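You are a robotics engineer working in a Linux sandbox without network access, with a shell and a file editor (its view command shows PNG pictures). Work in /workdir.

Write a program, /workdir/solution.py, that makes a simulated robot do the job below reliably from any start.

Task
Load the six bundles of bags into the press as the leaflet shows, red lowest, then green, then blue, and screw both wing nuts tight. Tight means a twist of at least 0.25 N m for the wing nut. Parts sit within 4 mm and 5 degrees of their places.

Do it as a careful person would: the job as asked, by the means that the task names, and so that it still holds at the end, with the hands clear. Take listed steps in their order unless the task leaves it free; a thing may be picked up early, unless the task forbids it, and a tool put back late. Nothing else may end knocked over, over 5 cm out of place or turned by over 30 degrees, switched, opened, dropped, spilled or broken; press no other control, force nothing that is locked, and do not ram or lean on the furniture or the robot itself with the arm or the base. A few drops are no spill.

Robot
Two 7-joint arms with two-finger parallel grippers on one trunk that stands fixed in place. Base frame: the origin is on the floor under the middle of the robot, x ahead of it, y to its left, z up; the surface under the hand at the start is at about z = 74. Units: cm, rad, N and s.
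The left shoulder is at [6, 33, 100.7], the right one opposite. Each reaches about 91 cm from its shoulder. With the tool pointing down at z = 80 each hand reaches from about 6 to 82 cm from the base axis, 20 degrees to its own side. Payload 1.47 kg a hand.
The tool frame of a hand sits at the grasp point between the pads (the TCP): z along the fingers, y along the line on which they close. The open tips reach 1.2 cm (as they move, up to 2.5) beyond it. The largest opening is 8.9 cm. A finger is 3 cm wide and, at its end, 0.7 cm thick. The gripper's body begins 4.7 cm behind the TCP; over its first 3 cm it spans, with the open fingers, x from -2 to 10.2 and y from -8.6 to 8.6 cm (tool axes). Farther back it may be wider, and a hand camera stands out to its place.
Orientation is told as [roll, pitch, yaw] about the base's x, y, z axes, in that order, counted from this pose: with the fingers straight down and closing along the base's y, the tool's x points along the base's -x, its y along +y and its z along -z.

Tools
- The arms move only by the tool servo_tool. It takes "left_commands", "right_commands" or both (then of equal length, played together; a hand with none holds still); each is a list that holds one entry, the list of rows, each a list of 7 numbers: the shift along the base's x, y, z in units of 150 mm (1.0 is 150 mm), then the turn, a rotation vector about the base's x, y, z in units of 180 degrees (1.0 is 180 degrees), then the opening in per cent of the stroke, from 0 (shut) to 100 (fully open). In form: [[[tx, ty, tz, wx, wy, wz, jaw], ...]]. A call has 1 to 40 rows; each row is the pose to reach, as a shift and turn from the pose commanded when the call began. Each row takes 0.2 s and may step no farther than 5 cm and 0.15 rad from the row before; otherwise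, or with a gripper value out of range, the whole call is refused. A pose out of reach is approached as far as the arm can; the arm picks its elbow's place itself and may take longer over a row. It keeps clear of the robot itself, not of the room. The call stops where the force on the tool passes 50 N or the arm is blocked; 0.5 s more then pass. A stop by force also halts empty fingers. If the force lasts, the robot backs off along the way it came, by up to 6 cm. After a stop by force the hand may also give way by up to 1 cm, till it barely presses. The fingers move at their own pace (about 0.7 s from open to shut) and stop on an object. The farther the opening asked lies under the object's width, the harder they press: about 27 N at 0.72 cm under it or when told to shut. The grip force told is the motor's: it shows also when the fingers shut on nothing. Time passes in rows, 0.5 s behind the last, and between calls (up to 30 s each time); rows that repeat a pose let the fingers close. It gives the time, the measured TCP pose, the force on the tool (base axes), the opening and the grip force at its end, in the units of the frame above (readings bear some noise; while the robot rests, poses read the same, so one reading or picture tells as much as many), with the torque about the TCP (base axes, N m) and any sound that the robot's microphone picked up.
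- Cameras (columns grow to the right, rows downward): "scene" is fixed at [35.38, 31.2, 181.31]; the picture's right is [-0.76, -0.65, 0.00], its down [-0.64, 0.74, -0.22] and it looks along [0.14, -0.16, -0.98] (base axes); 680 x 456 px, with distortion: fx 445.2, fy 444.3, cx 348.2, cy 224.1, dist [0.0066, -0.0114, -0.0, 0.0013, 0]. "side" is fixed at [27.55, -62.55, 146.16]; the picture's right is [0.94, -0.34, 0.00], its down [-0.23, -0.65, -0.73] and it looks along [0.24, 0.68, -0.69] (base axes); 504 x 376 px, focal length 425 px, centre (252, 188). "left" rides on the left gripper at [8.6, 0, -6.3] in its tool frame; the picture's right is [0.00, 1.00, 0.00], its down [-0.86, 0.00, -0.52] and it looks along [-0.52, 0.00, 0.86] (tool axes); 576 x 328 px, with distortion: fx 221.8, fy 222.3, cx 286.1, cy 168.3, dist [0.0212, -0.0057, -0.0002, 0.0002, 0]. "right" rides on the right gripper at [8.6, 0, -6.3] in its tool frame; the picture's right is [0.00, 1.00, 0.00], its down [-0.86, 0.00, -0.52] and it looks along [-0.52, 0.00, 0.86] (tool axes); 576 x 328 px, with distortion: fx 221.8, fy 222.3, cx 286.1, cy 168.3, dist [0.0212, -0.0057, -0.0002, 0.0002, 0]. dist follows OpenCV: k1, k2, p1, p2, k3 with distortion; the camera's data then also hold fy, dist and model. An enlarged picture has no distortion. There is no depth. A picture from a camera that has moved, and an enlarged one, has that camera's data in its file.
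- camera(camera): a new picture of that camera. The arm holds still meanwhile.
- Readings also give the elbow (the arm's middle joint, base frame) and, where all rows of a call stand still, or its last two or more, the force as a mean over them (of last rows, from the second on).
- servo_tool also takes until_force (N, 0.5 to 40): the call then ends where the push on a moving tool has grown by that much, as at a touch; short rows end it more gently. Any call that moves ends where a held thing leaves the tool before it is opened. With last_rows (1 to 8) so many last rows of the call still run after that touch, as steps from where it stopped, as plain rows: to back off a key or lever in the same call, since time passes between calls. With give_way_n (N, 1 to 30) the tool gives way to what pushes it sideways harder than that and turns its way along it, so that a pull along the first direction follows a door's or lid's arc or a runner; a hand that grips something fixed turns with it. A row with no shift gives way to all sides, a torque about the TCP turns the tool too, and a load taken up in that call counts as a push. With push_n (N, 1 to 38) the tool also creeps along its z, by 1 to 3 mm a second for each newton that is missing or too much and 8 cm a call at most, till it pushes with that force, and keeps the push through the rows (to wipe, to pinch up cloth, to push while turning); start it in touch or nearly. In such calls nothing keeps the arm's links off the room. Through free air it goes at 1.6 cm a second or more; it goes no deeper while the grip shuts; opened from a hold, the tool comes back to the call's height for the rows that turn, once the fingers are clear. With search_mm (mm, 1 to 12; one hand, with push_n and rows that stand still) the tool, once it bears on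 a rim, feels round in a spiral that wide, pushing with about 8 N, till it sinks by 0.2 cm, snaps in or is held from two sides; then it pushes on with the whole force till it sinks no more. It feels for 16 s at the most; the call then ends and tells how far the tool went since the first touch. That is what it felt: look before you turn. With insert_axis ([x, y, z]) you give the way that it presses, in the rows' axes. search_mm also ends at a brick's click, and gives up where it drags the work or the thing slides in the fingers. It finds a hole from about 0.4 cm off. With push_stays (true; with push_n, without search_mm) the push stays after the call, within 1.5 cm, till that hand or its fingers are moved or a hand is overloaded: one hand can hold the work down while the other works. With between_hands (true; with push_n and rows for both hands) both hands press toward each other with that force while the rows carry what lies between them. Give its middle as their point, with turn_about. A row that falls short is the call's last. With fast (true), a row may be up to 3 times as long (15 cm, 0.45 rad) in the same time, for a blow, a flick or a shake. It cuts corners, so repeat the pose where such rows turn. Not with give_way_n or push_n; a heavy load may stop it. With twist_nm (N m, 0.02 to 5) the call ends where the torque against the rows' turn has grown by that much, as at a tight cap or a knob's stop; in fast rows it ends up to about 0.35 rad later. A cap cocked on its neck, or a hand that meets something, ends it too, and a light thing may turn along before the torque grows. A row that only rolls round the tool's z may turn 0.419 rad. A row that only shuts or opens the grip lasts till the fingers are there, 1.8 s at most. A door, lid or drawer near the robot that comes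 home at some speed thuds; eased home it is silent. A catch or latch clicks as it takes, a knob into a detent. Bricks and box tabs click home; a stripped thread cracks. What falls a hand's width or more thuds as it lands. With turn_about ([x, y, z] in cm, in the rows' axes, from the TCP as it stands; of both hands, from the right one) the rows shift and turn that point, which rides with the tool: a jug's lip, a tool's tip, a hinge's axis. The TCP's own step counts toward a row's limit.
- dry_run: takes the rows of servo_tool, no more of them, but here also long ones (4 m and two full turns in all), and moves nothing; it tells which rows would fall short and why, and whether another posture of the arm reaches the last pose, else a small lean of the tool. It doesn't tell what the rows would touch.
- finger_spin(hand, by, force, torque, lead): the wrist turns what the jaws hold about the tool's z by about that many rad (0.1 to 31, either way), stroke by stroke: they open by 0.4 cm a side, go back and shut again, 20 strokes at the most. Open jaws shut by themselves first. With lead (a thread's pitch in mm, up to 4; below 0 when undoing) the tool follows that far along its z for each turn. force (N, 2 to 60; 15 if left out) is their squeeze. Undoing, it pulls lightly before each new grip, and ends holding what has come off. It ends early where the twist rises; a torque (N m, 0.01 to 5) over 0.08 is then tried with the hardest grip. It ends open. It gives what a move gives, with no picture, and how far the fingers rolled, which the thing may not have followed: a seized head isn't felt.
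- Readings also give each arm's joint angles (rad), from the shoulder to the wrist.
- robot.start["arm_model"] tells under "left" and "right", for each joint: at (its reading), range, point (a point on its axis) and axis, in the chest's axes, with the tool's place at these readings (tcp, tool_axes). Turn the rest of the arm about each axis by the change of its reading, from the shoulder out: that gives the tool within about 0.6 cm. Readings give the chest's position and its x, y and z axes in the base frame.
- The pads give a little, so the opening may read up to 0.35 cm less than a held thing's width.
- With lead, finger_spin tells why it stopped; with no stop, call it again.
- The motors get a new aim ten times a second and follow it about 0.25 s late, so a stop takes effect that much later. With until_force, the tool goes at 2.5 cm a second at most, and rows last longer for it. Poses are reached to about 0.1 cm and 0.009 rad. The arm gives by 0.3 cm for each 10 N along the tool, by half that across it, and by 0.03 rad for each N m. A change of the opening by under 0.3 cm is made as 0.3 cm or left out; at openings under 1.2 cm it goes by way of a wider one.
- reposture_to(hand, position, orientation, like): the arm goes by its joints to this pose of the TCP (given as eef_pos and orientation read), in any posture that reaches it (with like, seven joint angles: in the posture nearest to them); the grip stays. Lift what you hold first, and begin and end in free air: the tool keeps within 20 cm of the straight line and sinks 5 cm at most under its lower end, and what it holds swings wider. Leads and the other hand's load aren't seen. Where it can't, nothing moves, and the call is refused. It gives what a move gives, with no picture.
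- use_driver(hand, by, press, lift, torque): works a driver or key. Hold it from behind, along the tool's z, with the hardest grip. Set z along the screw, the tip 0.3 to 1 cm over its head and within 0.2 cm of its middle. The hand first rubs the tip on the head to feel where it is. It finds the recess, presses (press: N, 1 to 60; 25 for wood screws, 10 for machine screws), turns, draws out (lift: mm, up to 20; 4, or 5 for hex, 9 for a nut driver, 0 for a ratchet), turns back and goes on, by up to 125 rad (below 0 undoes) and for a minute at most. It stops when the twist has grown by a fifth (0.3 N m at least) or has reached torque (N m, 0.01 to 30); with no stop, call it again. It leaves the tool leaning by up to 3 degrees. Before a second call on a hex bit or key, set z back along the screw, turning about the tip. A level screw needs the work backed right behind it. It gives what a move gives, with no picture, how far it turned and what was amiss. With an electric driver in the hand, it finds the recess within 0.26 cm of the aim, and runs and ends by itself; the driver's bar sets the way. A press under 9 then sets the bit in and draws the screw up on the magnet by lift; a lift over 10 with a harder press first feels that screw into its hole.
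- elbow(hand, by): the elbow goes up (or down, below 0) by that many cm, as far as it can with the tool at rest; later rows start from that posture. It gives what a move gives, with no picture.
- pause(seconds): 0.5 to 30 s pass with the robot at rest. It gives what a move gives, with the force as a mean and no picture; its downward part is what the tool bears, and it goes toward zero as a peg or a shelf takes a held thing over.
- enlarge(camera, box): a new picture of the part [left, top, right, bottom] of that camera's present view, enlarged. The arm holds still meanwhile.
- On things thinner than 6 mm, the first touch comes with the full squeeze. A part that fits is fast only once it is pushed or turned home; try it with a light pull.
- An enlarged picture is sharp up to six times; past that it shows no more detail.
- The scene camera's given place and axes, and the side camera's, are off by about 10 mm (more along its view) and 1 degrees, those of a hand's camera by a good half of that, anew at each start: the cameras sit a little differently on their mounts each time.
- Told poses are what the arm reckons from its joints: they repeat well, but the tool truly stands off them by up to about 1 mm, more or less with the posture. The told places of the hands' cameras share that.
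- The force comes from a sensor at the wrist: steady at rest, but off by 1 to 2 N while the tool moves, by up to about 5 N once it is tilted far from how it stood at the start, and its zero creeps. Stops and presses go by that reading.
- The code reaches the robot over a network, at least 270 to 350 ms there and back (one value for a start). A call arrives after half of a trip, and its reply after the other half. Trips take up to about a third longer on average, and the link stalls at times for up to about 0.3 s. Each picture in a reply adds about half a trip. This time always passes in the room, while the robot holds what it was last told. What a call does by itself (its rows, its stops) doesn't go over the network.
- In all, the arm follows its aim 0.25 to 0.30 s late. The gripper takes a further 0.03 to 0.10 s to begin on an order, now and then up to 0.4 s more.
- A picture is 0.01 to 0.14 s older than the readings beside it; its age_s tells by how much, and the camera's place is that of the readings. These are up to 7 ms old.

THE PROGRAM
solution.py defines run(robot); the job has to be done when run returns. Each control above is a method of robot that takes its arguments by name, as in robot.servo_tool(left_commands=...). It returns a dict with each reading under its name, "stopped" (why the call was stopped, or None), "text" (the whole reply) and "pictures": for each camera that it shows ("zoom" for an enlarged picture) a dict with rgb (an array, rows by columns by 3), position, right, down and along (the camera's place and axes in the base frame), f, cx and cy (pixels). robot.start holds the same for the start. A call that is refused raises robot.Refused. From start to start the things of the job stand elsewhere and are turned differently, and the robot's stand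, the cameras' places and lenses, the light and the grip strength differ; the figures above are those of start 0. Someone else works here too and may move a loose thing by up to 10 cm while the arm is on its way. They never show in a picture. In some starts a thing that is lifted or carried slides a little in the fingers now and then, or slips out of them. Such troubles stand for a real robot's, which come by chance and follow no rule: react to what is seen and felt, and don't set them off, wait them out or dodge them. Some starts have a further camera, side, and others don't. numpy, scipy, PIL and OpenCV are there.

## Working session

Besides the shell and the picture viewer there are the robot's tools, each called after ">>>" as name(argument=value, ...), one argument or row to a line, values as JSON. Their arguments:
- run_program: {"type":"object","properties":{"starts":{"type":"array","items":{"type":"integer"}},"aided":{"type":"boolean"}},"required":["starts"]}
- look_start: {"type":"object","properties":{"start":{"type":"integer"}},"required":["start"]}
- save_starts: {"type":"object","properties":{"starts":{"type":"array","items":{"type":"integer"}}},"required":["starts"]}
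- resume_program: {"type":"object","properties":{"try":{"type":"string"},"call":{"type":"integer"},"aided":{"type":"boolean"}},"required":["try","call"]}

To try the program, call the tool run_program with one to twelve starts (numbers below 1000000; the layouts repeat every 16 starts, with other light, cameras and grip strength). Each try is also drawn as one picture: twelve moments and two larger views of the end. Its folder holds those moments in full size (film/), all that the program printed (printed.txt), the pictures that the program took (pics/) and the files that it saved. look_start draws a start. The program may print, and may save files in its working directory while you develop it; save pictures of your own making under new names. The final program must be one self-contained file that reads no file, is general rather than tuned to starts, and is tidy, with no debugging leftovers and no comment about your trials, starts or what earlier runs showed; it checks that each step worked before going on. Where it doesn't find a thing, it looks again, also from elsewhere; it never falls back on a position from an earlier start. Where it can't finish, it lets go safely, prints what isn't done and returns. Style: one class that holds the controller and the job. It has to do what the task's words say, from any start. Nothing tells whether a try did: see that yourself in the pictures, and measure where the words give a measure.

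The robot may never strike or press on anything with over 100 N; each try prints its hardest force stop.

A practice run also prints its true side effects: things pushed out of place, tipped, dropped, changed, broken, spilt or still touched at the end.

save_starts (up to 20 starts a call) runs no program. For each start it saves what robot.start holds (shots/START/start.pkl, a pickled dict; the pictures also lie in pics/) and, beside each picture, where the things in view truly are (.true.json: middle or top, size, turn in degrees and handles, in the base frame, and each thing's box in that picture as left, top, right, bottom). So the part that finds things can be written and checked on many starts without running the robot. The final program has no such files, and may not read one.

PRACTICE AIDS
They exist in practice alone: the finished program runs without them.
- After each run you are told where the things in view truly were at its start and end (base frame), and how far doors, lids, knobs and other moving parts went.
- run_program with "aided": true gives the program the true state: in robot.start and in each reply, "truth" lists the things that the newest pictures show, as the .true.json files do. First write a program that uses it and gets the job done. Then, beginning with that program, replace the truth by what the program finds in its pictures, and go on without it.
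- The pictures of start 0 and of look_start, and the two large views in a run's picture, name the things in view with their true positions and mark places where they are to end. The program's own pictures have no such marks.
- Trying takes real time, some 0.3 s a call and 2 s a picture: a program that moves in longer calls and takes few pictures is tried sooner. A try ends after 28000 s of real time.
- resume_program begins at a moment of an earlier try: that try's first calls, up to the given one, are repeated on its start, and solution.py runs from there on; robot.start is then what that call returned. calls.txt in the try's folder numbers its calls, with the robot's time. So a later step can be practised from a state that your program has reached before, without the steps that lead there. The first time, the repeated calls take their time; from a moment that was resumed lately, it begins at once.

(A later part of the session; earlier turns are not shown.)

```bash
cd /workdir && cat src/a_geom.py src/b_parts.py
```

```text
"""Load the bag press as its leaflet shows and screw both wing nuts tight.

Every part has a small solid model. The hand cameras, calibrated on the press bed, find the parts by
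colour and measure them by fitting the models' edges, on the table and again in the fingers. Grasps
and arm postures are chosen against a model of the room, and every contact is made under a force limit.
Units: cm, rad, N, N m. Poses are 4 x 4 matrices in the base frame.
"""
from functools import lru_cache
from itertools import product
from types import SimpleNamespace as Record

import cv2
import numpy as np
from scipy import ndimage
from scipy.optimize import least_squares
from scipy.spatial import Delaunay
from scipy.spatial.transform import Rotation

UP = np.array([0.0, 0.0, 1.0])
DEG = np.pi / 180


# ---------------------------------------------------------------- poses

def frame(position=(0, 0, 0), axes=None):
    pose = np.eye(4)
    pose[:3, 3] = position
    if axes is not None:
        pose[:3, :3] = axes
    return pose


def turn(vector):
    return cv2.Rodrigues(np.asarray(vector, float))[0]


def turn_of(axes):
    return Rotation.from_matrix(axes).as_rotvec()


def flat(x, y, z, yaw=0.0):
    return frame((x, y, z), turn(UP * yaw))


def inverse(pose):
    return frame(-pose[:3, :3].T @ pose[:3, 3], pose[:3, :3].T)


def apply(pose, points):
    return np.asarray(points) @ pose[:3, :3].T + pose[:3, 3]


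def shifted(pose, shift):
    return frame(pose[:3, 3] + shift, pose[:3, :3])


def turned(pose, vector, pivot):
    axes = turn(vector)
    return frame(pivot + axes @ (pose[:3, 3] - pivot), axes @ pose[:3, :3])


def between(a, b, share):
    return frame(a[:3, 3] + share * (b[:3, 3] - a[:3, 3]),
                 turn(share * turn_of(b[:3, :3] @ a[:3, :3].T)) @ a[:3, :3])


def bearing(vector):
    return np.arctan2(vector[1], vector[0])


def heading(angle):
    return np.array([np.cos(angle), np.sin(angle), 0.0])


def wrap(angle, period=2 * np.pi):
    return (angle + period / 2) % period - period / 2


def tool_axes(side, lean=0.0):
    """Tool axes with the camera toward the bearing `side` and the fingers leaning that way."""
    z = heading(side) * np.sin(lean) - UP * np.cos(lean)
    x = heading(side) * np.cos(lean) + UP * np.sin(lean)
    return np.c_[x, np.cross(z, x), z]


# ---------------------------------------------------------------- solid models

def prism(outline, low, high, place=None, smooth=False, solid=True):
    """A convex outline (counter-clockwise) drawn out along z; if not solid, just the rims of a hole."""
    a = np.array(outline, float)
    b, count = np.roll(a, -1, 0), len(a)
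    side = np.c_[(b - a)[:, 1], (a - b)[:, 0], np.zeros(count)]
    side /= np.linalg.norm(side, axis=1)[:, None]
    up = np.tile(UP, (count, 1))
    a0, a1, b0, b1 = (np.c_[ring, np.full(count, z)] for ring in (a, b) for z in (low, high))
    piece = Record(start=np.r_[a1, a0, a0], end=np.r_[b1, b0, a1], face1=np.r_[up, -up, side],
                   face2=np.r_[side, side, np.roll(side, 1, 0)] if solid else np.r_[up, -up, side],
                   sharp=np.r_[np.ones(2 * count, bool), np.full(count, not smooth)], solid=solid,
                   normals=np.r_[side, [UP, -UP]], anchors=np.r_[a0, a1[:1], a0[:1]])
    if place is not None:
        for name in ("start", "end", "anchors"):
            setattr(piece, name, apply(place, getattr(piece, name)))
        for name in ("face1", "face2", "normals"):
            setattr(piece, name, getattr(piece, name) @ place[:3, :3].T)
    return piece


def block(x, y, half_x, half_y, low, high, place=None):
    return prism([(x - half_x, y - half_y), (x + half_x, y - half_y), (x + half_x, y + half_y),
                  (x - half_x, y + half_y)], low, high, place)


def cylinder(x, y, radius, low, high, solid=True, sides=32):
    angles = np.arange(sides) * 2 * np.pi / sides
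    return prism(np.c_[x + radius * np.cos(angles), y + radius * np.sin(angles)], low, high, None, True, solid)


def model(pieces, spacing):
    """Points along all edges, and the bounding planes of all solid pieces."""
    def joined(name):
        return np.concatenate([getattr(piece, name) for piece in pieces])

    start, span = joined("start"), joined("end") - joined("start")
    length = np.linalg.norm(span, axis=1)
    counts = np.maximum(1, np.round(length / spacing).astype(int))
    edge = np.repeat(np.arange(len(start)), counts)
    share = np.concatenate([(np.arange(count) + 0.5) / count for count in counts])
    solids = [piece for piece in pieces if piece.solid]
    return Record(points=start[edge] + span[edge] * share[:, None], tangents=(span / length[:, None])[edge],
                  face1=joined("face1")[edge], face2=joined("face2")[edge], sharp=joined("sharp")[edge],
                  hulls=[piece.start for piece in solids], middle=(start.min(0) + start.max(0)) / 2,
                  radius=np.linalg.norm(np.ptp(start, axis=0)) / 2,
                  normals=np.concatenate([piece.normals for piece in solids]),
                  offsets=np.concatenate([(piece.normals * piece.anchors).sum(1) for piece in solids]),
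                  firsts=np.cumsum([0] + [len(piece.normals) for piece in solids[:-1]]))


def distances(shape, points):
    """How far each point is outside the shape, at least; negative inside."""
    return np.maximum.reduceat(points @ shape.normals.T - shape.offsets, shape.firsts, axis=1).min(1)


def hidden(shape, points, eye):
    """Which of the points the shape hides from the eye."""
    rate = (eye - points) @ shape.normals.T
    rate[np.abs(rate) < 1e-9] = 1e-9
    crossing = (shape.offsets - 0.015 - points @ shape.normals.T) / rate
    enter = np.maximum.reduceat(np.where(rate < 0, crossing, 0), shape.firsts, axis=1)
    leave = np.minimum.reduceat(np.where(rate > 0, crossing, 1), shape.firsts, axis=1)
    return (np.maximum(enter, 0) < np.minimum(leave, 1)).any(1)


# ---------------------------------------------------------------- measuring in pictures

def project(view, points):
    local = apply(inverse(view.pose), points)
    return local[..., :2] / np.maximum(local[..., 2:], 1e-3) * view.focal + view.centre


def in_sight(view, points, blockers):
    """Which points lie within the picture and behind none of the (shape, pose) blockers."""
    pixels = project(view, points)
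    seen = ((pixels > 3) & (pixels < np.array(view.rgb.shape[1::-1]) - 4)).all(1)
    for shape, pose in blockers:
        back = inverse(pose)
        seen[seen] = ~hidden(shape, apply(back, points[seen]), apply(back, view.pose[:3, 3]))
    return seen


def outline_in_view(view, shape, pose, axes, blockers):
    """The visible edge points, and how they move across their edges with the part's and the camera's pose."""
    sight = apply(inverse(pose), view.pose[:3, 3]) - shape.points
    front1, front2 = (sight * shape.face1).sum(1) > 0, (sight * shape.face2).sum(1) > 0
    chosen = np.flatnonzero(np.where(shape.sharp, front1 | front2, front1 ^ front2))
    chosen = chosen[in_sight(view, apply(pose, shape.points[chosen]), [(shape, pose), *view.blockers, *blockers])]
    world = apply(pose, shape.points[chosen])
    pixels = project(view, world)
    along = project(view, world + 0.02 * shape.tangents[chosen] @ pose[:3, :3].T) - pixels
    along /= np.linalg.norm(along, axis=1)[:, None] + 1e-12
    across = np.c_[-along[:, 1], along[:, 0]]
    local = apply(inverse(view.pose), world)
    gain = across * view.focal / local[:, 2:]
    gain = np.c_[gain, -(gain * local[:, :2]).sum(1) / local[:, 2]]
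    pull = gain @ view.pose[:3, :3].T
    slopes = np.c_[pull @ axes, np.cross(world - apply(pose, shape.middle), pull) @ axes,
                   -gain, np.cross(gain, local)]
    return Record(view=view, pixels=pixels, along=along, across=across, slopes=slopes)


def edge_profiles(outline, stride, reach):
    """Colour contrast across each edge point, at 2 * reach + 1 places that lie `stride` pixels apart."""
    image = cv2.GaussianBlur(outline.view.rgb.astype(np.float32), (0, 0), max(0.8, 0.7 * stride))
    steps = np.arange(-reach - 1, reach + 2)[:, None] * stride
    colours = 0
    for side in (-1.5, 0, 1.5):
        at = (outline.pixels + side * outline.along)[:, None] + outline.across[:, None] * steps
        colours = colours + cv2.remap(image, at.astype(np.float32), None, cv2.INTER_CUBIC,
                                      borderMode=cv2.BORDER_REPLICATE) / 3
    contrast = np.linalg.norm(colours[:, 2:] - colours[:, :-2], axis=2) / min(1.0, stride)
    peaks = contrast == ndimage.maximum_filter1d(contrast, 3, axis=1)
    peaks[:, [0, -1]] = False
    return contrast, np.where(peaks & (contrast > 6), contrast / (contrast + 20), 0)


def search_edges(outlines, spread):
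    """The step, within the spread, that lays most of the model's edges on edges of the pictures."""
    reach, tables, slopes = 40, [], []
    for outline in outlines:
        stride = max(0.7, 2.2 * np.median(np.linalg.norm(outline.slopes * spread, axis=1)) / reach)
        tables.append(edge_profiles(outline, stride, reach)[1])
        slopes.append(outline.slopes * spread / stride)
    random = np.random.default_rng(0)
    some = random.permutation(sum(map(len, tables)))[:700]
    table, slopes = np.concatenate(tables)[some], np.concatenate(slopes)[some].astype(np.float32)
    steps = random.normal(0, 0.8, (3000, len(spread)))
    steps[0] = 0
    scale = np.median(np.linalg.norm(slopes, axis=1)) + 1e-6
    for width in (4, 3, 2, 1.5, 1.2, 1):
        bell = -0.5 * (np.arange(-10, 11) / width) ** 2
        soft = np.exp(ndimage.grey_dilation(np.log(table + 1e-6), structure=bell[None]))
        soft[:, 0] = soft[:, -1] = soft.mean(1)
        places = np.clip(np.rint(steps.astype(np.float32) @ slopes.T).astype(int) + reach, 0, 2 * reach)
        scores = soft[np.arange(len(soft)), places].mean(1) - 0.003 * (steps ** 2).sum(1)
        best = steps[np.argsort(-scores)[:60]]
        steps = np.r_[best, np.repeat(best, 25, 0) + random.normal(0, 0.7 * width / scale, (1500, len(spread)))]
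    return best[0] * spread


def settle_edges(outlines, spread, so_far, width):
    """A robust least-squares step onto the nearest edges, and the share of points that then lie on one."""
    misses, weights, slopes = [], [], []
    for outline in outlines:
        grain = max(1.0, outline.view.focal[0] / 600)
        reach, rows = int(2 * width * grain) + 2, np.arange(len(outline.pixels))
        contrast, peaks = edge_profiles(outline, 0.5, reach)
        liking = peaks * np.exp(-0.5 * (np.arange(-reach, reach + 1) / (0.6 * reach)) ** 2)
        at = np.clip(liking.argmax(1), 1, 2 * reach - 1)
        before, here, after = (contrast[rows, at + k] for k in (-1, 0, 1))
        fraction = np.clip(0.5 * (before - after) / np.minimum(before - 2 * here + after, -1e-6), -0.5, 0.5)
        misses.append(0.5 * (at - reach + fraction) / grain)
        weights.append(peaks[rows, at])
        slopes.append(outline.slopes * spread / grain)
    miss, weight, slope = map(np.concatenate, (misses, weights, slopes))
    step = np.zeros(len(spread))
    for _ in range(6):
        trust = weight / (1 + ((miss - slope @ step) / (0.5 * width)) ** 2) ** 2
        step = np.linalg.solve(slope.T @ (slope * trust[:, None]) + np.eye(len(spread)),
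                               slope.T @ (trust * miss) - so_far / spread)
    return step * spread, np.mean((np.abs(miss - slope @ step) < 1.2) & (weight > 0))


def fit(views, shape, pose, spread, axes=np.eye(3), blockers=(), mount_spread=(0, 0), searches=(1, 0.3)):
    """Fit a part's pose, and the camera's mount if that is given a spread, to the edges in the views.

    The spread tells how far off the three shifts and three turns, along `axes`, may be.
    """
    spread = np.r_[spread, np.repeat(mount_spread, 3)] + 1e-7
    so_far, mount, support, points = np.zeros(12), np.eye(4), 0.0, 0
    for share, width in [(share, None) for share in searches] + [(None, width) for width in (3, 2, 1.5)]:
        outlines = [outline_in_view(view, shape, pose, axes, blockers) for view in views]
        outlines = [outline for outline in outlines if len(outline.pixels) > 10]
        points = sum(len(outline.pixels) for outline in outlines)
        if not outlines:
            return Record(pose=pose, mount=mount, support=0.0, points=0)
        if share:
            step = search_edges(outlines, spread * share)
        else:
            step, support = settle_edges(outlines, spread, so_far, width)
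        so_far += step
        pose = shifted(turned(pose, axes @ step[3:6], apply(pose, shape.middle)), axes @ step[:3])
        change = frame(step[6:9], turn(step[9:]))
        mount = mount @ change
        for view in views:
            view.pose = view.pose @ change
    return Record(pose=pose, mount=mount, support=support, points=points)


# ---------------------------------------------------------------- the parts and the gripper

ROD = 8.8               # from the middle of the bed to each rod
ROD_TOP = 18.2
NOSE = 0.21             # length of a rod's thin end
POCKET = 3.65           # from the middle of a tray to the middle of each bundle
WING = [(0.8, 0.25), (1.58, 0.42), (2.46, 1.42), (2.37, 2.14), (2.14, 2.42), (1.43, 2.33), (0.8, 1.2)]
ALONG_Y = frame(axes=turn([np.pi / 2, 0, 0]))                   # outlines in x and z
ALONG_X = frame(axes=[[0, 0, 1], [1, 0, 0], [0, 1, 0]])         # outlines in y and z
OPEN = 8.88
UPRIGHT = np.eye(4)
ON_ITS_SIDE = {"nut": frame((0, 1.2, 0.95)) @ ALONG_Y, "buffer": frame((0, 0.9, 1.3)) @ ALONG_Y}


def tray(floor):
    """The rib and the fences that hold two bundles."""
    pieces = [block(0, 0, 0.975, 5.18, floor, floor + 0.87)]
    for sign in (-1, 1):
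        pieces += [block(sign * 6.43, 0, 0.14, 5.19, floor, floor + 0.35),
                   block(0, sign * 5.05, 6.29, 0.14, floor, floor + 0.35)]
    return pieces


def plate(half_width, height):
    return [block(0, 0, 10.5, half_width, 0, height)] + [cylinder(x, 0, 0.6, 0, height, False) for x in (-ROD, ROD)]


def ring(radius, bore, height):
    return [cylinder(0, 0, radius, 0, height, sides=48), cylinder(0, 0, bore, 0, height, False)]


def rods():
    return [cylinder(x, 0, radius, low, high, sides=16) for x in (-ROD, ROD)
            for radius, low, high in ((0.5, 2, 13.27), (0.5, 13.27, ROD_TOP - NOSE), (0.405, ROD_TOP - NOSE, ROD_TOP))]


def kind(pieces, spacing, colour, count, level):
    """`level` is the height of the face that bears the next part."""
    return Record(shape=model(pieces, spacing), colour=colour, count=count, level=level)


BUNDLE = [block(0, 0, 2.48, 4.75, 0, 2.2), block(0, 0, 1.25, 4.755, 0, 2.205)]
KINDS = {
    "bed": kind([block(0, 0, 10.68, 5.71, 0.1, 2)] + tray(2) + rods(), 0.3, "slate", 1, 2.0),
    "board": kind(plate(5.3, 0.8) + tray(0.8), 0.3, "wood", 2, 0.8),
    "top board": kind(plate(5.3, 1.4) + [block(0, 0, 1.18, 4.48, 1.4, 2.29)], 0.3, "teal", 1, 2.3),
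    "beam": kind(plate(1.5, 1.6), 0.25, "yellow", 1, 1.6),
    "red bundle": kind(BUNDLE, 0.2, "red", 2, 2.2),
    "green bundle": kind(BUNDLE, 0.2, "green", 2, 2.2),
    "blue bundle": kind(BUNDLE, 0.2, "blue", 2, 2.2),
    "strip": kind([block(0, 0, 12, 1.75, 0, 0.8)], 0.3, "wood", 1, 0.8),
    "buffer": kind(ring(1.3, 0.56, 1.8), 0.15, "black", 2, 1.8),
    "washer": kind(ring(1.5, 0.55, 0.3), 0.15, "white", 2, 0.3),
    "nut": kind(ring(0.95, 0.535, 1.2) + [prism(WING, -0.19, 0.19, flat(0, 0, 0, yaw) @ ALONG_Y) for yaw in (0, np.pi)],
                0.12, "brass", 2, 1.2),
}


def tip(gap):
    """How far the fingertips reach beyond the tool's origin at this opening."""
    return np.sqrt(5.47 ** 2 - ((gap - 1.7) / 2) ** 2) - 2.93


@lru_cache
def gripper(gap):
    """The fingers and the body of a gripper at this opening, in the tool's frame."""
    end, inner = tip(gap), gap / 2
    knuckle = np.interp(gap, (0, 2, 5.5, OPEN), (5.1, 6.05, 7.35, 8.55))
    height = np.interp(gap, (0, 2, 5.5, OPEN), (-3.9, -4.1, -5.15, -6.75))
    links = [(1, -8), (4.5, -9), (knuckle, height - 1.2), (knuckle, height), (inner + 1.4, end - 3.8), (inner, end - 4.2)]
    fingers, linkage = [], []
    for side in (np.eye(4), flat(0, 0, 0, np.pi)):
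        fingers += [block(0, inner + 0.35, 1.5, 0.35, end - 4.2, end, side),
                    block(0, inner + 1.05, 0.8, 0.35, end - 4.2, end - 0.8, side)]
        linkage.append(prism(links, -1.4, 1.4, side @ ALONG_X))
    body = [prism([(-3.7, -15), (3.7, -15), (2.2, -4.7), (-2.2, -4.7)], -5, 5, ALONG_Y),
            prism([(3.6, -13.2), (10.9, -8.8), (9.5, -6.4), (7.3, -7.8), (3.6, -11.8)], -1.3, 1.3, ALONG_Y),
            block(-4.4, 0, 1.2, 1.6, -12.1, -8.1)]
    return Record(fingers=model(fingers, 0.4), body=model(body + linkage, 0.8), in_view=model(fingers + linkage, 5))
```

```bash
cd /workdir && cat src/c_arm.py src/d_see.py
```

```text
# ---------------------------------------------------------------- arm kinematics, many postures at once

HAND_DOWN = np.diag([-1.0, 1.0, -1.0])
STRAIGHT_ELBOW = 0.4
BALLS = np.array([      # they cover the arm: link, place from the shoulder (ahead, outward, up) and radius
    (2, 0, 0, 19, 5), (2, 5.3, 7, 29.3, 6), (2, 5.3, -1, 29.3, 6), (3, -2.5, 7, 36.5, 5.5), (3, -2.5, 0, 37, 5.5),
    (3, -2.5, 0, 46, 5), (4, -2.5, 5, 54, 4.5), (4, -2.5, 6.5, 62.5, 4.5), (4, -2.5, 0, 63.5, 5.5),
    (5, -10.1, 0, 65, 5.5), (5, -10.1, 0, 71, 4.8)])


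def reading(reply, side):
    return frame(reply[f"{side}_eef_pos"], Rotation.from_euler("xyz", reply[f"{side}_orientation"]).as_matrix() @ HAND_DOWN)


def joint_chain(start, side):
    """The arm's axes, joints, tool and covering balls in the base frame, with all joints at zero."""
    told = start["arm_model"][side]
    chest = frame(start["chest position"], Rotation.from_matrix(np.transpose(start["chest axes"])).as_matrix())
    axes = np.array(told["axis"], float) @ chest[:3, :3].T
    tool = frame(told["tcp"], Rotation.from_matrix(np.transpose(told["tool_axes"])).as_matrix())
    chain = Record(axes=axes / np.linalg.norm(axes, axis=1)[:, None], points=apply(chest, told["point"]),
                   tool=chest @ tool, limits=np.array(told["range"], float).T)
    chain.tool, chain.axes, chain.points, _ = (values[0] for values in forward(chain, -np.array([told["at"]])))
    chain.balls = chain.points[0] + BALLS[:, 1:4] * (1, np.sign(chain.points[0, 1]), 1)
    return chain


def forward(chain, angles):
    """The tool poses, each joint's axis and a point on it, and how each link has moved."""
    cross = np.cross(np.eye(3), chain.axes[:, None])
    angles = angles[..., None, None]
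    turns = np.eye(3) + np.sin(angles) * cross + (1 - np.cos(angles)) * (cross @ cross)
    links = np.tile(np.eye(4), (len(angles), 7, 1, 1))
    links[..., :3, :3], links[..., :3, 3] = turns, chain.points - (turns @ chain.points[..., None])[..., 0]
    for joint in range(1, 7):
        links[:, joint] = links[:, joint - 1] @ links[:, joint]
    axes, points = ((links[..., :3, :3] @ vectors[..., None])[..., 0] for vectors in (chain.axes, chain.points))
    return links[:, 6] @ chain.tool, axes, points + links[..., :3, 3], links


def arm_balls(chain, angles):
    links = forward(chain, angles)[3][:, BALLS[:, 0].astype(int)]
    return (links[..., :3, :3] @ chain.balls[..., None])[..., 0] + links[..., :3, 3]


def pursue(chain, angles, goals, steps, swing=None):
    """Move toward the goals by least joint motion, as the servo does. Gives the angles and who has arrived.

    With `swing`, the upper arm's roll also seeks that angle and the forearm's its middle.
    """
    for step in range(steps + 1):
        poses, axes, points, _ = forward(chain, angles)
        miss = np.c_[(goals - poses)[:, :3, 3] / 100, turn_of(goals[:, :3, :3] @ poses[:, :3, :3].transpose(0, 2, 1))]
        if step == steps:
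            return angles, np.abs(miss).max(1) < 0.002
        slopes = np.concatenate([np.cross(axes, poses[:, None, :3, 3] - points) / 100, axes], 2)
        pull = np.zeros((len(angles), 7, 1))
        if swing is not None and step < steps - 3:
            pull[:, 2, 0], pull[:, 4, 0] = 0.6 * (swing - angles[:, 2]), -0.12 * angles[:, 4]
        rows = slopes.transpose(0, 2, 1)
        change = pull + slopes @ np.linalg.solve(rows @ slopes + 1e-4 * np.eye(6), miss[..., None] - rows @ pull)
        angles = angles + change[..., 0] / np.maximum(1, np.abs(change).max(1) / 0.4)
        angles[:, 3] = np.maximum(angles[:, 3], STRAIGHT_ELBOW + 0.15)


def postures(chain, goals, swing=0.0):
    """An elbow-up posture for each goal, and whether it reaches that."""
    out = goals[:, :3, 3] - 25 * goals[:, :3, 2] - chain.points[0]
    angles = np.tile([0, 0.1, 0, 1.6, 0, 1.1, 0], (len(goals), 1))
    straight_ahead = forward(chain, angles[:1])[0][0, :3, 3] - chain.points[0]
    angles[:, 0] = wrap(bearing(out.T) - bearing(straight_ahead)) * np.sign(chain.axes[0, 2])
    poses = forward(chain, angles)[0]
    rest = Rotation.from_matrix(poses[:, :3, :3].transpose(0, 2, 1) @ goals[:, :3, :3]).as_quat()
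    angles[:, 6] = wrap(2 * np.arctan2(rest[:, 2], rest[:, 3])) * roll_sense(chain)
    angles, arrived = pursue(chain, angles, goals, 24, swing)
    angles[:, 6] = wrap(angles[:, 6])
    return angles, arrived


def roll_sense(chain):
    """Whether the last joint turns the tool about its z (1) or the other way (-1)."""
    return np.sign(chain.axes[6] @ chain.tool[:3, 2])


def strain(chain, angles):
    """A cost for postures near a joint's end, a stretched elbow or a straight wrist; infinite if too near."""
    room = np.minimum(angles - chain.limits[0], chain.limits[1] - angles).min(-1)
    bend = angles[..., 3] - STRAIGHT_ELBOW
    cost = (4 * np.maximum(0, 0.45 - room) + 4 * np.maximum(0, 0.7 - bend)
            + 4 * np.maximum(0, 0.35 - np.abs(angles[..., 5])) + 0.5 * angles[..., 2] ** 2 + 0.2 * angles[..., 4] ** 2)
    return np.where((room > 0.12) & (bend > 0.28), cost, np.inf)


# ---------------------------------------------------------------- finding things by colour

CELL = 0.25
TABLE_RGB = np.array([125, 78, 58])
COLOURS = {             # ranges of hue (degrees), saturation and value, once the table has its usual colour
    "table": ((7, 24.5), (0.2, 0.76), (25, 255)),
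    "wood": ((24.5, 50), (0.25, 0.68), (85, 255)),
    "yellow": ((28, 62), (0.55, 1), (90, 255)),
    "brass": ((22, 62), (0.66, 1), (50, 255)),
    "glare": ((0, 360), (0, 1), (225, 255)),
    "red": ((-20, 9), (0.48, 1), (70, 255)),
    "green": ((95, 152), (0.3, 1), (50, 255)),
    "teal": ((150, 195), (0.22, 1), (60, 255)),
    "blue": ((205, 245), (0.42, 1), (60, 255)),
    "slate": ((175, 265), (0.05, 0.42), (45, 200)),
    "black": ((0, 360), (0, 0.3), (0, 88)),
    "white": ((0, 360), (0, 0.24), (95, 255)),
}


def colour_gain(rgb):
    """The factors for red, green and blue that give the table in this picture its usual colour."""
    pixels = rgb.reshape(-1, 3).astype(float)
    red, green, blue = pixels.T
    table = (red > 1.3 * green) & (red < 2.3 * green) & (green > 0.95 * blue) & (green < 1.7 * blue) & (red > 35)
    return TABLE_RGB / np.median(pixels[table], 0) if table.mean() > 0.02 else np.ones(3)


def camera_pose(picture):
    axes = np.c_[picture["right"], picture["down"], picture["along"]]
    return frame(picture["position"], Rotation.from_matrix(axes).as_matrix())


def make_view(picture, pose, gain, blockers=()):
    """A picture without distortion, with its camera's pose and the (shape, pose) things that block its sight."""
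    rgb, focal = picture["rgb"], np.array([picture["f"], picture.get("fy", picture["f"])])
    centre = np.array([picture["cx"], picture["cy"]]) - 0.5
    if picture.get("dist") is not None:
        lens = np.array([[focal[0], 0, centre[0]], [0, focal[1], centre[1]], [0, 0, 1]])
        maps = cv2.initUndistortRectifyMap(lens, np.array(picture["dist"], float), None, lens, rgb.shape[1::-1], cv2.CV_32FC1)
        rgb = cv2.remap(rgb, *maps, cv2.INTER_CUBIC, borderMode=cv2.BORDER_REPLICATE)
    balanced = np.where(rgb > 250, 255, np.minimum(cv2.GaussianBlur(rgb, (0, 0), 0.6) * gain, 255))
    hue, saturation, value = cv2.split(cv2.cvtColor(balanced.astype(np.float32), cv2.COLOR_RGB2HSV))
    masks = {name: ((hue - hues[0]) % 360 <= hues[1] - hues[0]) & (saturation >= saturations[0])
             & (saturation <= saturations[1]) & (value >= values[0]) & (value <= values[1])
             for name, (hues, saturations, values) in COLOURS.items()}
    masks["brass"] |= masks["glare"] & ndimage.binary_dilation(masks["brass"], iterations=int(focal[0] / 40))
    masks["ground"] = masks["table"] | masks["wood"]
    return Record(rgb=rgb, focal=focal, centre=centre, pose=pose, masks=masks, blockers=list(blockers))


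def covered(view, things, margin):
    """The pixels within `margin` of any of the (shape, pose) things."""
    mask = np.zeros(view.rgb.shape[:2], np.uint8)
    for shape, pose in things:
        for corners in shape.hulls:
            corners = apply(pose, corners)
            depth = apply(inverse(view.pose), corners)[:, 2]
            if (depth > 1).sum() > 2:
                hull = cv2.convexHull(project(view, corners[depth > 1]).round().astype(np.int32))
                cv2.fillConvexPoly(mask, hull, 1)
                cv2.polylines(mask, [hull], True, 1, int(np.clip(2 * margin * view.focal[0] / depth.max(), 1, 60)))
    return mask > 0


def sampled(view, mask, points):
    return cv2.remap(mask.astype(np.float32), project(view, points).astype(np.float32), None, cv2.INTER_LINEAR)


def level_grid(low, high, z, cell):
    x, y = np.meshgrid(np.arange(low[0], high[0], cell), np.arange(low[1], high[1], cell), indexing="ij")
    return np.dstack([x, y, np.full(x.shape, z)])


def from_above(views, names, grid):
    """How much each cell has each colour, mostly by the view that looks straightest down on it."""
    sums, total = dict.fromkeys(names, 0), 1e-9
    for view in views:
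        ray = view.pose[:3, 3] - grid
        weight = sampled(view, ~covered(view, view.blockers, 0.3), grid) * (ray[..., 2] / np.linalg.norm(ray, axis=2)) ** 10
        total = total + weight
        for name in sums:
            sums[name] = sums[name] + weight * sampled(view, view.masks[name], grid)
    return {name: (sums[name] / total).astype(np.float32) for name in names}


@lru_cache(None)
def stencils(name, lying, yaw):
    """Weights over the cells in and around a part: where its colour is, its rim, and a bundle's white flanks."""
    shape, rest = KINDS[name].shape, ON_ITS_SIDE[name] if lying else UPRIGHT
    corners = apply(rest, shape.hulls[0])
    size = np.ceil(min(shape.radius + 1.5, 14) / CELL) * CELL
    grid = level_grid((-size, -size), (size + CELL / 2,) * 2, 0, CELL)
    local = apply(flat(0, 0, 0, -yaw), grid.reshape(-1, 3))
    depth = np.min([distances(shape, apply(inverse(rest), local + UP * z)) if name == "nut" else
                    np.where(cv2_inside(corners, local), -1, 1) for z in ((0.95,) if lying else (0.6, 1.5))], 0)
    inside = (depth < 0).reshape(grid.shape[:2])
    away = ndimage.distance_transform_edt(~inside) * CELL
    band = (np.abs(local[:, 0]) < 1.25).reshape(inside.shape)
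    bore = (np.hypot(local[:, 0], local[:, 1]) < 0.6).reshape(inside.shape)
    regions = [inside & band, (away > 0.3) & (away < 1.3), inside & ~band] if "bundle" in name else \
        [inside & ~(bore & (not lying)), (away > 0.3) & (away < 1.3)]
    return [region.astype(np.float32) / region.sum() for region in regions]


def cv2_inside(corners, points):
    return Delaunay(corners[:, :2], qhull_options="QJ").find_simplex(points[:, :2]) >= 0


def spot(views, name, floor, low, high, lying=False):
    """Where, between two corners, such a part may rest at this height: (score, pose), the best first."""
    part, rest = KINDS[name], ON_ITS_SIDE[name] if lying else UPRIGHT
    margin = min(part.shape.radius, 12.5) + 1.5
    grid = level_grid(np.subtract(low[:2], margin), np.add(high[:2], margin), floor + part.level, CELL)
    maps = from_above(views, (part.colour, "white", "ground"), grid)
    turns = 1 if name in ("buffer", "washer") and not lying else 36
    yaws = np.arange(turns) / turns * (2 * np.pi if name == "nut" and lying else np.pi)
    scores = []
    for yaw in yaws:
        inside, rim, *flanks = stencils(name, lying, yaw)
        score = cv2.filter2D(maps[part.colour], -1, inside) * (1 - cv2.filter2D(maps[part.colour], -1, rim))
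        if flanks:
            score *= np.minimum(1, 0.3 + cv2.filter2D(maps["white"], -1, flanks[0]))
        elif part.shape.radius < 4:
            score *= np.minimum(1, 0.4 + cv2.filter2D(maps["ground"], -1, rim))
        scores.append(score)
    best, which = np.max(scores, 0), np.argmax(scores, 0)
    best[((grid[..., :2] < low[:2]) | (grid[..., :2] > high[:2])).any(2)] = 0
    found = []
    while best.max() > 0.25 and len(found) < 6:
        cell = np.unravel_index(best.argmax(), best.shape)
        place = flat(*grid[cell][:2], floor, yaws[which[cell]])
        found.append((float(best[cell]), place @ rest))
        extent = np.abs(apply(rest, part.shape.points)).max(0)[:2]
        best[(np.abs(apply(inverse(place), grid)[..., :2]) < extent + 0.8 * extent.min()).all(2)] = 0
    return found


# ---------------------------------------------------------------- the room

ROOM_LOW, ROOM_HIGH = np.array([10, -90]), np.array([116, 90])


def table_edges(views, z):
    """The table's far, left, right and near edge, as rows of outward normal and offset."""
    grid = level_grid(ROOM_LOW, ROOM_HIGH, z, 0.5)
    seen = np.max([sampled(view, view.masks["table"], grid) for view in views], 0) > 0.5
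    labels, _ = ndimage.label(ndimage.binary_opening(seen, np.ones((4, 4))))
    sizes = np.bincount(labels[labels > 0])
    points = grid[(labels > 0) & (sizes[labels] > 0.02 * sizes.max())]
    middle = points.mean(0)
    askew = min(np.arange(-20, 20, 0.25) * DEG, key=lambda angle: ((points - middle) @ heading(angle + np.pi / 2)).max())
    normals = [heading(askew + quarter * np.pi / 2) for quarter in (0, 1, 3, 2)]
    return np.array([[*normal, (points @ normal).max()] for normal in normals])


def clutter_field(views, things, edges, z):
    """Each 1 cm cube's distance to whatever else stands on the table: free is what a ray to the table passes."""
    grid = level_grid(ROOM_LOW, ROOM_HIGH, z, 1.0)
    free = np.zeros((*grid.shape[:2], 70), bool)
    for view in views:
        table = ndimage.binary_opening(view.masks["table"], np.ones((4, 4)))
        clear = (table | covered(view, things, 0.9)) & ~covered(view, view.blockers, 0.3)
        for height in range(min(40, int(view.pose[2, 3] - z - 3))):
            free[..., height] |= sampled(view, clear, grid + UP * height) > 0.5
    heights = np.where(free.any(2), free.argmax(2), 45)
    heights[(grid @ edges[:, :3].T > edges[:, 3] - 2).any(2)] = 0
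    heights = ndimage.grey_opening(heights, (3, 3))
    solid = np.arange(70) < heights[..., None]
    return ndimage.distance_transform_edt(~solid) - 0.5 if solid.any() else np.full(solid.shape, 99.0)
```

```bash
cd /workdir && cat src/e_base.py dev/util.py
```

```text
# ---------------------------------------------------------------- the controller and the job

TABLE = 74.0
HIGH = 104.0            # the hands travel no lower than this
HOVER = 8.0             # from this far above its place a hand looks and then feels its way down
SIDES = ("left", "right")


class Mishap(Exception):
    """A step did not go as it should have."""


class PressLoader:
    def __init__(self, robot):
        self.robot, self.state = robot, robot.start
        self.arms = [Record(side=side, chain=joint_chain(robot.start, side), opening=OPEN, load=None, grip=None,
                            mount=inverse(reading(robot.start, side)) @ camera_pose(robot.start["pictures"][side]),
                            gain=colour_gain(robot.start["pictures"][side]["rgb"])) for side in SIDES]
        self.parts, self.stack, self.bed = [], [], None
        self.edges, self.clutter = None, None

    # ------------------------------------------------------------ readings and plain moves

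    def pose(self, arm):
        return reading(self.state, arm.side)

    def angles(self, arm):
        return np.array(self.state[f"{arm.side}_joint angles"])

    def gap(self, arm):
        return self.state[f"{arm.side}_finger_gap"]

    def play(self, arm, steps, **options):
        """Run rows of (shift, turn, opening). Tells whether a guard among the options ended them."""
        rows = [[*(np.asarray(shift) / 15), *(np.asarray(twist) / np.pi), np.clip(100 * opening / OPEN, 0, 100)]
                for shift, twist, opening in steps]
        self.state = self.robot.servo_tool(**{f"{arm.side}_commands": [np.array(rows).tolist()]}, **options)
        arm.opening = steps[-1][2]
        if self.state["stopped"] and not options:
            raise Mishap(self.state["stopped"])
        return bool(self.state["stopped"])

    def move(self, arm, goal, pace=3.5, **options):
        start = self.pose(arm)
        shift, twist = (goal - start)[:3, 3], turn_of(goal[:3, :3] @ start[:3, :3].T)
        count = min(40, int(max(np.linalg.norm(shift) / pace, np.linalg.norm(twist) / 0.12)) + 1)
        return self.play(arm, [(shift * row / count, twist * row / count, arm.opening)
                               for row in range(1, count + 1)], **options)

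    def lift(self, arm, height, **options):
        return self.move(arm, shifted(self.pose(arm), UP * height), **options)

    def set_opening(self, arm, opening):
        if abs(opening - arm.opening) > 0.01:
            self.play(arm, [(np.zeros(3), np.zeros(3), opening)] * 2)

    def look(self, arm, at=None, zoom=1.0):
        """A view from the arm's camera, enlarged around a point if one is given."""
        hand = self.pose(arm)
        blockers = [(gripper(round(self.gap(arm), 1)).in_view, hand)]
        if at is None:
            return make_view(self.robot.camera(camera=arm.side)["pictures"][arm.side], hand @ arm.mount, arm.gain, blockers)
        whole = self.robot.start["pictures"][arm.side]
        size = np.array(whole["rgb"].shape[1::-1])
        middle = project(Record(pose=hand @ arm.mount, focal=whole["f"], centre=size / 2), at)
        corner = np.clip(middle - size / zoom / 2, 0, size - size / zoom)
        box = np.r_[corner, corner + size / zoom].astype(int).tolist()
        return make_view(self.robot.enlarge(camera=arm.side, box=box)["pictures"]["zoom"], hand @ arm.mount, arm.gain, blockers)

    # ------------------------------------------------------------ keeping clear

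    def things(self, *but):
        """The shapes and poses of the parts whose places are known, except those in a hand or named."""
        but = [*but, *(arm.load for arm in self.arms)]
        return [(KINDS[part.name].shape, part.pose) for part in self.parts if not any(part is other for other in but)]

    def room_around(self, points):
        """How far the points are from the walls and from the clutter."""
        room = (self.edges[:3, 3] - points @ self.edges[:3, :3].T).min(-1)
        if self.clutter is None:
            return room
        cubes = np.moveaxis(points - (*ROOM_LOW, TABLE), -1, 0)
        return np.minimum(room, ndimage.map_coordinates(self.clutter, cubes, order=1, mode="nearest"))

    def clearance(self, shape, pose, things):
        """How far a shape stays from the room, the table and the things."""
        points, middle = apply(pose, shape.points), apply(pose, shape.middle)
        least = min(self.room_around(points).min(), points[:, 2].min() - TABLE + 0.6 * (shape.radius < 7))
        for other, place in things:
            back = inverse(place)
            if distances(other, apply(back, middle[None]))[0] < shape.radius + min(least, 3):
                theirs = apply(inverse(pose) @ place, other.points)
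                theirs = theirs[np.linalg.norm(theirs - shape.middle, axis=1) < shape.radius + 3]
                least = min(least, distances(other, apply(back, points)).min(), distances(shape, theirs).min(initial=9))
        return least

    def arm_clearance(self, arm, path, things):
        """How far the arm's links stay from the room and the things, at each posture of a path."""
        balls = arm_balls(arm.chain, path)
        room = np.minimum(self.room_around(balls), balls[..., 2] - TABLE)
        for shape, pose in things:
            room = np.minimum(room, distances(shape, apply(inverse(pose), balls.reshape(-1, 3))).reshape(room.shape))
        return (room - BALLS[:, 4]).min(1)

    def hand_risk(self, hands, opening, things):
        """A cost for how near the hand comes to anything at these poses; infinite if too near."""
        shapes, fingers, body = gripper(round(opening, 1)), 9, 9
        for hand in hands:
            fingers = min(fingers, self.clearance(shapes.fingers, hand, things))
            body = min(body, self.clearance(shapes.body, hand, things))
            if fingers < 0.04 or body < 0.45:
                return np.inf
        return 2 * max(0, 0.7 - fingers) + max(0, 2 - body)

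    # ------------------------------------------------------------ planning ways

    def follow(self, arm, angles, waypoints, count):
        """The postures that the servo will pass on its way through the poses, for many ways at once."""
        path, arrived = [angles], np.ones(len(angles), bool)
        for start, end in zip(waypoints, waypoints[1:]):
            twist = turn_of(end[:, :3, :3] @ start[:, :3, :3].transpose(0, 2, 1))
            for share in np.arange(1, count + 1) / count:
                goals = start + share * (end - start)
                goals[:, :3, :3] = Rotation.from_rotvec(share * twist).as_matrix() @ start[:, :3, :3]
                angles, there = pursue(arm.chain, angles, goals, 3)
                path.append(angles)
                arrived &= there
        path = np.stack(path, 1)
        jerk = np.abs(np.diff(path, axis=1)).max((1, 2))
        cost = strain(arm.chain, path).max(1) + 5 * np.maximum(0, jerk - 0.2)
        return path, np.where(arrived, cost, np.inf)

    def descents(self, arm, goals, rise):
        """For each goal, ways down to it from travelling height: the postures along them and their costs."""
        inward = arm.chain.points[0] - goals[:, :3, 3]
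        inward[:, 2] = 0
        inward /= np.linalg.norm(inward, axis=1)[:, None]
        hovers, ways = goals.copy(), []
        hovers[:, 2, 3] += rise
        for swing, pull in product(SWINGS[arm.side], (0, 4, 9)):
            highs = hovers.copy()
            highs[:, :3, 3] += pull * inward
            highs[:, 2, 3] = np.maximum(highs[:, 2, 3], HIGH)
            angles, reached = postures(arm.chain, highs, swing)
            path, cost = self.follow(arm, angles, [highs, hovers, goals], 5)
            ways.append((path, np.where(reached, cost + 0.04 * pull, np.inf)))
        paths, costs = zip(*ways)
        return np.stack(paths, 1), np.stack(costs, 1)

    def way_finder(self, arm, goals, rise, opening, things, load=None):
        """The least costs that the goals may have, and a function that gives a goal's true cost and clear way."""
        _, first, index = np.unique(goals.reshape(-1, 16).round(2) + 0.0, axis=0, return_index=True, return_inverse=True)
        paths, costs = self.descents(arm, goals[first], rise)

        @lru_cache(None)
        def clear_way(number, grip):
            best = Record(cost=np.inf)
            risk = self.hand_risk([shifted(goals[first[number]], UP * rise * share) for share in (0, 0.25, 0.5, 0.75, 1)],
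                                  opening, things) if np.isfinite(costs[number].min()) else np.inf
            for variant in np.argsort(costs[number]):
                cost, path = costs[number, variant], paths[number, variant]
                if not cost + risk < best.cost:
                    break
                room = self.arm_clearance(arm, path, things).min()
                hands = forward(arm.chain, path[:5])[0]
                if room > 1.2:
                    cost += max(risk, self.hand_risk(hands[::-1], opening, things)) + 0.5 * max(0, 3.5 - room)
                    if cost < best.cost and (load is None or all(
                            self.clearance(load, hand @ np.reshape(grip, (4, 4)), things) > 0.3 for hand in hands[:4])):
                        best = Record(cost=cost, arm=arm, path=path, high=hands[0], goal=goals[first[number]], rise=rise)
            return best

        def way(number, grip=UPRIGHT):
            return clear_way(index.ravel()[number], tuple(grip.ravel().round(2)))

        return costs.min(1)[index.ravel()], way

    def travel_room(self, arm, start, end):
        """The least room, beyond what it needs, that the arm has while its joints go evenly to `end`."""
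        path = np.linspace(start, end, int(np.abs(end - start).max() / 0.15) + 3)
        things, shapes = self.things(), gripper(round(self.gap(arm), 1))
        other, = (each for each in self.arms if each is not arm)
        room = self.arm_clearance(arm, path, things) - 1.2
        for step, hand in enumerate(forward(arm.chain, path)[0]):
            carried = [(KINDS[arm.load.name].shape, hand @ arm.grip)] if arm.load else []
            for shape, pose in [(shapes.fingers, hand), (shapes.body, hand), *carried]:
                room[step] = min(room[step], self.clearance(shape, pose, things) - 1.5)
            room[step] = min(room[step], np.linalg.norm(hand[:3, 3] - self.pose(other)[:3, 3]) - 22)
        return room[1:].min() - min(0, room[0] - 0.2, room[-1] - 0.2)

    def travel(self, arm, end):
        """Go by the joints to a posture at travelling height, by way of another if the direct way isn't clear."""
        start, stations = self.angles(arm), [end]
        if self.travel_room(arm, start, end) < 0:
            shoulder = arm.chain.points[0]
            places = np.array([frame((x, shoulder[1] * share, z), tool_axes(0))
                               for x in (42, 55) for share in (0.25, 0.6) for z in (110, 120)])
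            vias = [postures(arm.chain, places, swing) for swing in SWINGS[arm.side]]
            vias = [np.r_[via[:6], roll] for angles, reached in vias for via in angles[reached] for roll in (start[6], end[6])]
            for via in sorted(vias, key=lambda via: np.abs(via - start).max() + np.abs(via - end).max()):
                if self.travel_room(arm, start, via) >= 0 and self.travel_room(arm, via, end) >= 0:
                    stations = [via, end]
                    break
            else:
                raise Mishap("there is no clear way")
        for station in stations:
            goal = forward(arm.chain, station[None])[0][0]
            orientation = Rotation.from_matrix(goal[:3, :3] @ HAND_DOWN).as_euler("xyz")
            self.state = self.robot.reposture_to(hand=arm.side, position=goal[:3, 3].tolist(),
                                                 orientation=orientation.tolist(), like=station.tolist())
            if self.state["stopped"]:
                raise Mishap(self.state["stopped"])

    def travel_to_any(self, arm, goals, costs):
        """Go to the cheapest of these poses that the arm can take up in the clear. Tells whether there was one."""
        ways, things = [], self.things()
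        for swing in SWINGS[arm.side]:
            angles, reached = postures(arm.chain, np.array(goals), swing)
            room = self.arm_clearance(arm, angles, things)
            cost = costs + strain(arm.chain, angles) + 0.5 * np.maximum(0, 4 - room)
            ways += [(cost[n], angles[n], goals[n]) for n in np.flatnonzero(reached & (room > 1.5) & np.isfinite(cost))]
        for _, angles, goal in sorted(ways, key=lambda way: way[0]):
            if self.clearance(gripper(OPEN).body, goal, things) > 2.5:
                self.travel(arm, angles)
                return True
        return False

    def park(self, arm):
        shoulder = arm.chain.points[0]
        if np.linalg.norm((self.pose(arm)[:3, 3] - shoulder)[:2]) > 28:
            shares = np.array([1.15, 1, 0.85, 0.7])
            self.travel_to_any(arm, [frame((30, shoulder[1] * share, 110), tool_axes(0)) for share in shares], -3 * shares)

    def make_room_for(self, arm):
        for other in self.arms:
            if other is not arm:
                self.park(other)

    # ------------------------------------------------------------ getting to know the cell

    def view_of(self, arm, point, distance):
        """A view from travelling height, as straight down on the point as the arm can give; None if it can't."""
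        out = bearing(point - arm.chain.points[0])
        goals, costs = [], []
        for side, lean in product(np.arange(-3, 4) * 30 * DEG, np.array([15, 31, 45, 58]) * DEG):
            axes = tool_axes(out + side, lean)
            sight = axes @ arm.mount[:3, 2]
            goal = frame(point + sight * distance / sight[2] - axes @ arm.mount[:3, 3], axes)
            goals.append(shifted(goal, UP * max(0, HIGH + 1 - goal[2, 3])))
            costs.append(3 * np.arccos(-sight[2]) + 0.3 * abs(side))
        self.make_room_for(arm)
        self.set_opening(arm, OPEN)
        return self.look(arm) if self.travel_to_any(arm, goals, np.array(costs)) else None

    def calibrate(self, arm, views):
        """Find how the camera sits on the hand from views of the bed, and put the views right."""
        shape = KINDS["bed"].shape
        marks = np.array([(x, y, 2) for x in (-10, 10) for y in (-5, 5)] + [(x, 0, ROD_TOP) for x in (-ROD, ROD)])
        hands = [view.pose @ inverse(arm.mount) for view in views]
        for doubt in (1.0, 0.4):
            seen, near = [], self.bed.pose[:3, 3]
            for view, hand in zip(views, hands):
                for _, guess in spot([view], "bed", TABLE, near - 4, near + 4)[:1]:
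                    found = fit([view], shape, guess, doubt * np.array([0.5, 0.5, 1, DEG, DEG, 2.5 * DEG]), searches=(1, 0.5, 0.2))
                    if found.support > 0.7 and found.points > 600:
                        local = inverse(view.pose) @ found.pose
                        seen.append((hand @ arm.mount, local, (25 / np.linalg.norm(local[:3, 3])) ** 2))
            if len(seen) < 3:
                raise Mishap("the bed can't be measured")

            def changed(x):
                return frame(x[:3], turn(x[3:6])), self.bed.pose @ flat(x[6], x[7], 0, x[8])

            def misses(x):
                change, bed = changed(x)
                pairs = [(camera @ change @ local, weight) for camera, local, weight in seen]
                return np.r_[np.concatenate([weight * (apply(pose, marks * np.sign(pose[:3, 0] @ bed[:3, 0]) ** np.array([1, 1, 0]))
                                                       - apply(bed, marks)).ravel() for pose, weight in pairs]), 0.03 * x[:3], 2 * x[3:6]]

            change, self.bed.pose = changed(least_squares(misses, np.zeros(9), loss="soft_l1", f_scale=0.1).x)
            arm.mount = arm.mount @ change
            for view, hand in zip(views, hands):
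                view.pose = hand @ arm.mount

    def first_look(self, arm):
        """Find the bed and calibrate the arm's camera on it."""
        shoulder, views = arm.chain.points[0], []
        for x, share in ((50, 0.55), (68, 0.1), (68, 0.8)):
            views += filter(None, [self.view_of(arm, np.array([x, shoulder[1] * share, TABLE]), 47)])
            beds = spot(views, "bed", TABLE, (25, -70), (100, 70))
            if self.bed is None and beds and beds[0][0] > 0.55:
                self.bed = Record(name="bed", pose=beds[0][1])
                self.parts.append(self.bed)
            if self.bed:
                break
        else:
            raise Mishap("the press bed is nowhere to be seen")
        out = self.bed.pose[:3, 3] - shoulder
        place = shoulder + heading(bearing(out)) * min(np.hypot(*out[:2]), 61)
        for side in np.array([-140, -50, 50, 140]) * DEG:
            if self.travel_to_any(arm, [frame((*place[:2], HIGH), tool_axes(bearing(out) + side))], np.zeros(1)):
                views.append(self.look(arm))
        self.calibrate(arm, views)
        return views

    def survey(self):
        """Calibrate both cameras, and learn where the walls, the parts and all other things are."""
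        pictures = self.robot.start["pictures"].values()
        self.edges = table_edges([make_view(each, camera_pose(each), colour_gain(each["rgb"])) for each in pictures], TABLE)
        self.edges[:, 3] -= 4
        views = []
        for arm, inner in zip(self.arms, (1, 2)):
            views += self.first_look(arm)
            self.edges[inner] = table_edges(views, TABLE)[inner]
            outer = np.sign(arm.chain.points[0, 1]) * min(self.edges[inner, 3] - 11, 42)
            for x, y in ((74, 0.3 * outer), (79, outer)):
                views += filter(None, [self.view_of(arm, np.array([x, y, TABLE]), 40)])
        self.edges = table_edges(views, TABLE)
        for name in KINDS:
            self.take_stock(name, views)
        self.clutter = clutter_field(views, self.things(), self.edges, TABLE)
        return views

    def take_stock(self, name, views):
        pass
import sys,pickle,glob,json,time
sys.path.insert(0,'/tmp/lib')
from sol import *
np.set_printoptions(precision=3,suppress=True,linewidth=170)
def mkv(pic,D=np.eye(4)):
    img=pic['rgb']; fy=pic.get('fy',pic['f'])
    if pic.get('dist') is not None:
        K=np.array([[pic['f'],0,pic['cx']-.5],[0,fy,pic['cy']-.5],[0,0,1]])
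        mx,my=cv2.initUndistortRectifyMap(K,np.array(pic['dist'],float),None,K,img.shape[1::-1],cv2.CV_32FC1)
        img=cv2.remap(img,mx,my,cv2.INTER_CUBIC,borderMode=cv2.BORDER_REPLICATE)
    told=frame(pic['position'],Rotation.from_matrix(np.c_[pic['right'],pic['down'],pic['along']]).as_matrix())
    return Record(rgb=img,focal=np.array([pic['f'],fy]),centre=np.array([pic['cx'],pic['cy']])-.5,told=told,pose=told@D,blockers=[])
def draw(v,items,sc=1,blockers=()):
    im=cv2.resize(v.rgb[:,:,::-1],None,fx=sc,fy=sc,interpolation=cv2.INTER_CUBIC).copy()
    for m,T in items:
        for u in (outline_in_view(v,m,T,np.eye(3),blockers).pixels+.5)*sc:
            im[max(0,int(u[1]-.5)):int(u[1]+1.5),max(0,int(u[0]-.5)):int(u[0]+1.5)]=(255,0,255)
    return im
def grid(ims,cols):
    H=max(i.shape[0] for i in ims); W=max(i.shape[1] for i in ims)
    M=np.zeros(((len(ims)+cols-1)//cols*H,cols*W,3),np.uint8)
    for k,i in enumerate(ims): M[k//cols*H:k//cols*H+i.shape[0],k%cols*W:k%cols*W+i.shape[1]]=i
    return M
def ps(T): return f'{T[:3,3]} {np.degrees(Rotation.from_matrix(T[:3,:3]).as_euler("xyz")).round(2)}'
def p6(T): return f'{T[:3,3]} {np.degrees(turn_of(T[:3,:3])).round(2)}'
```

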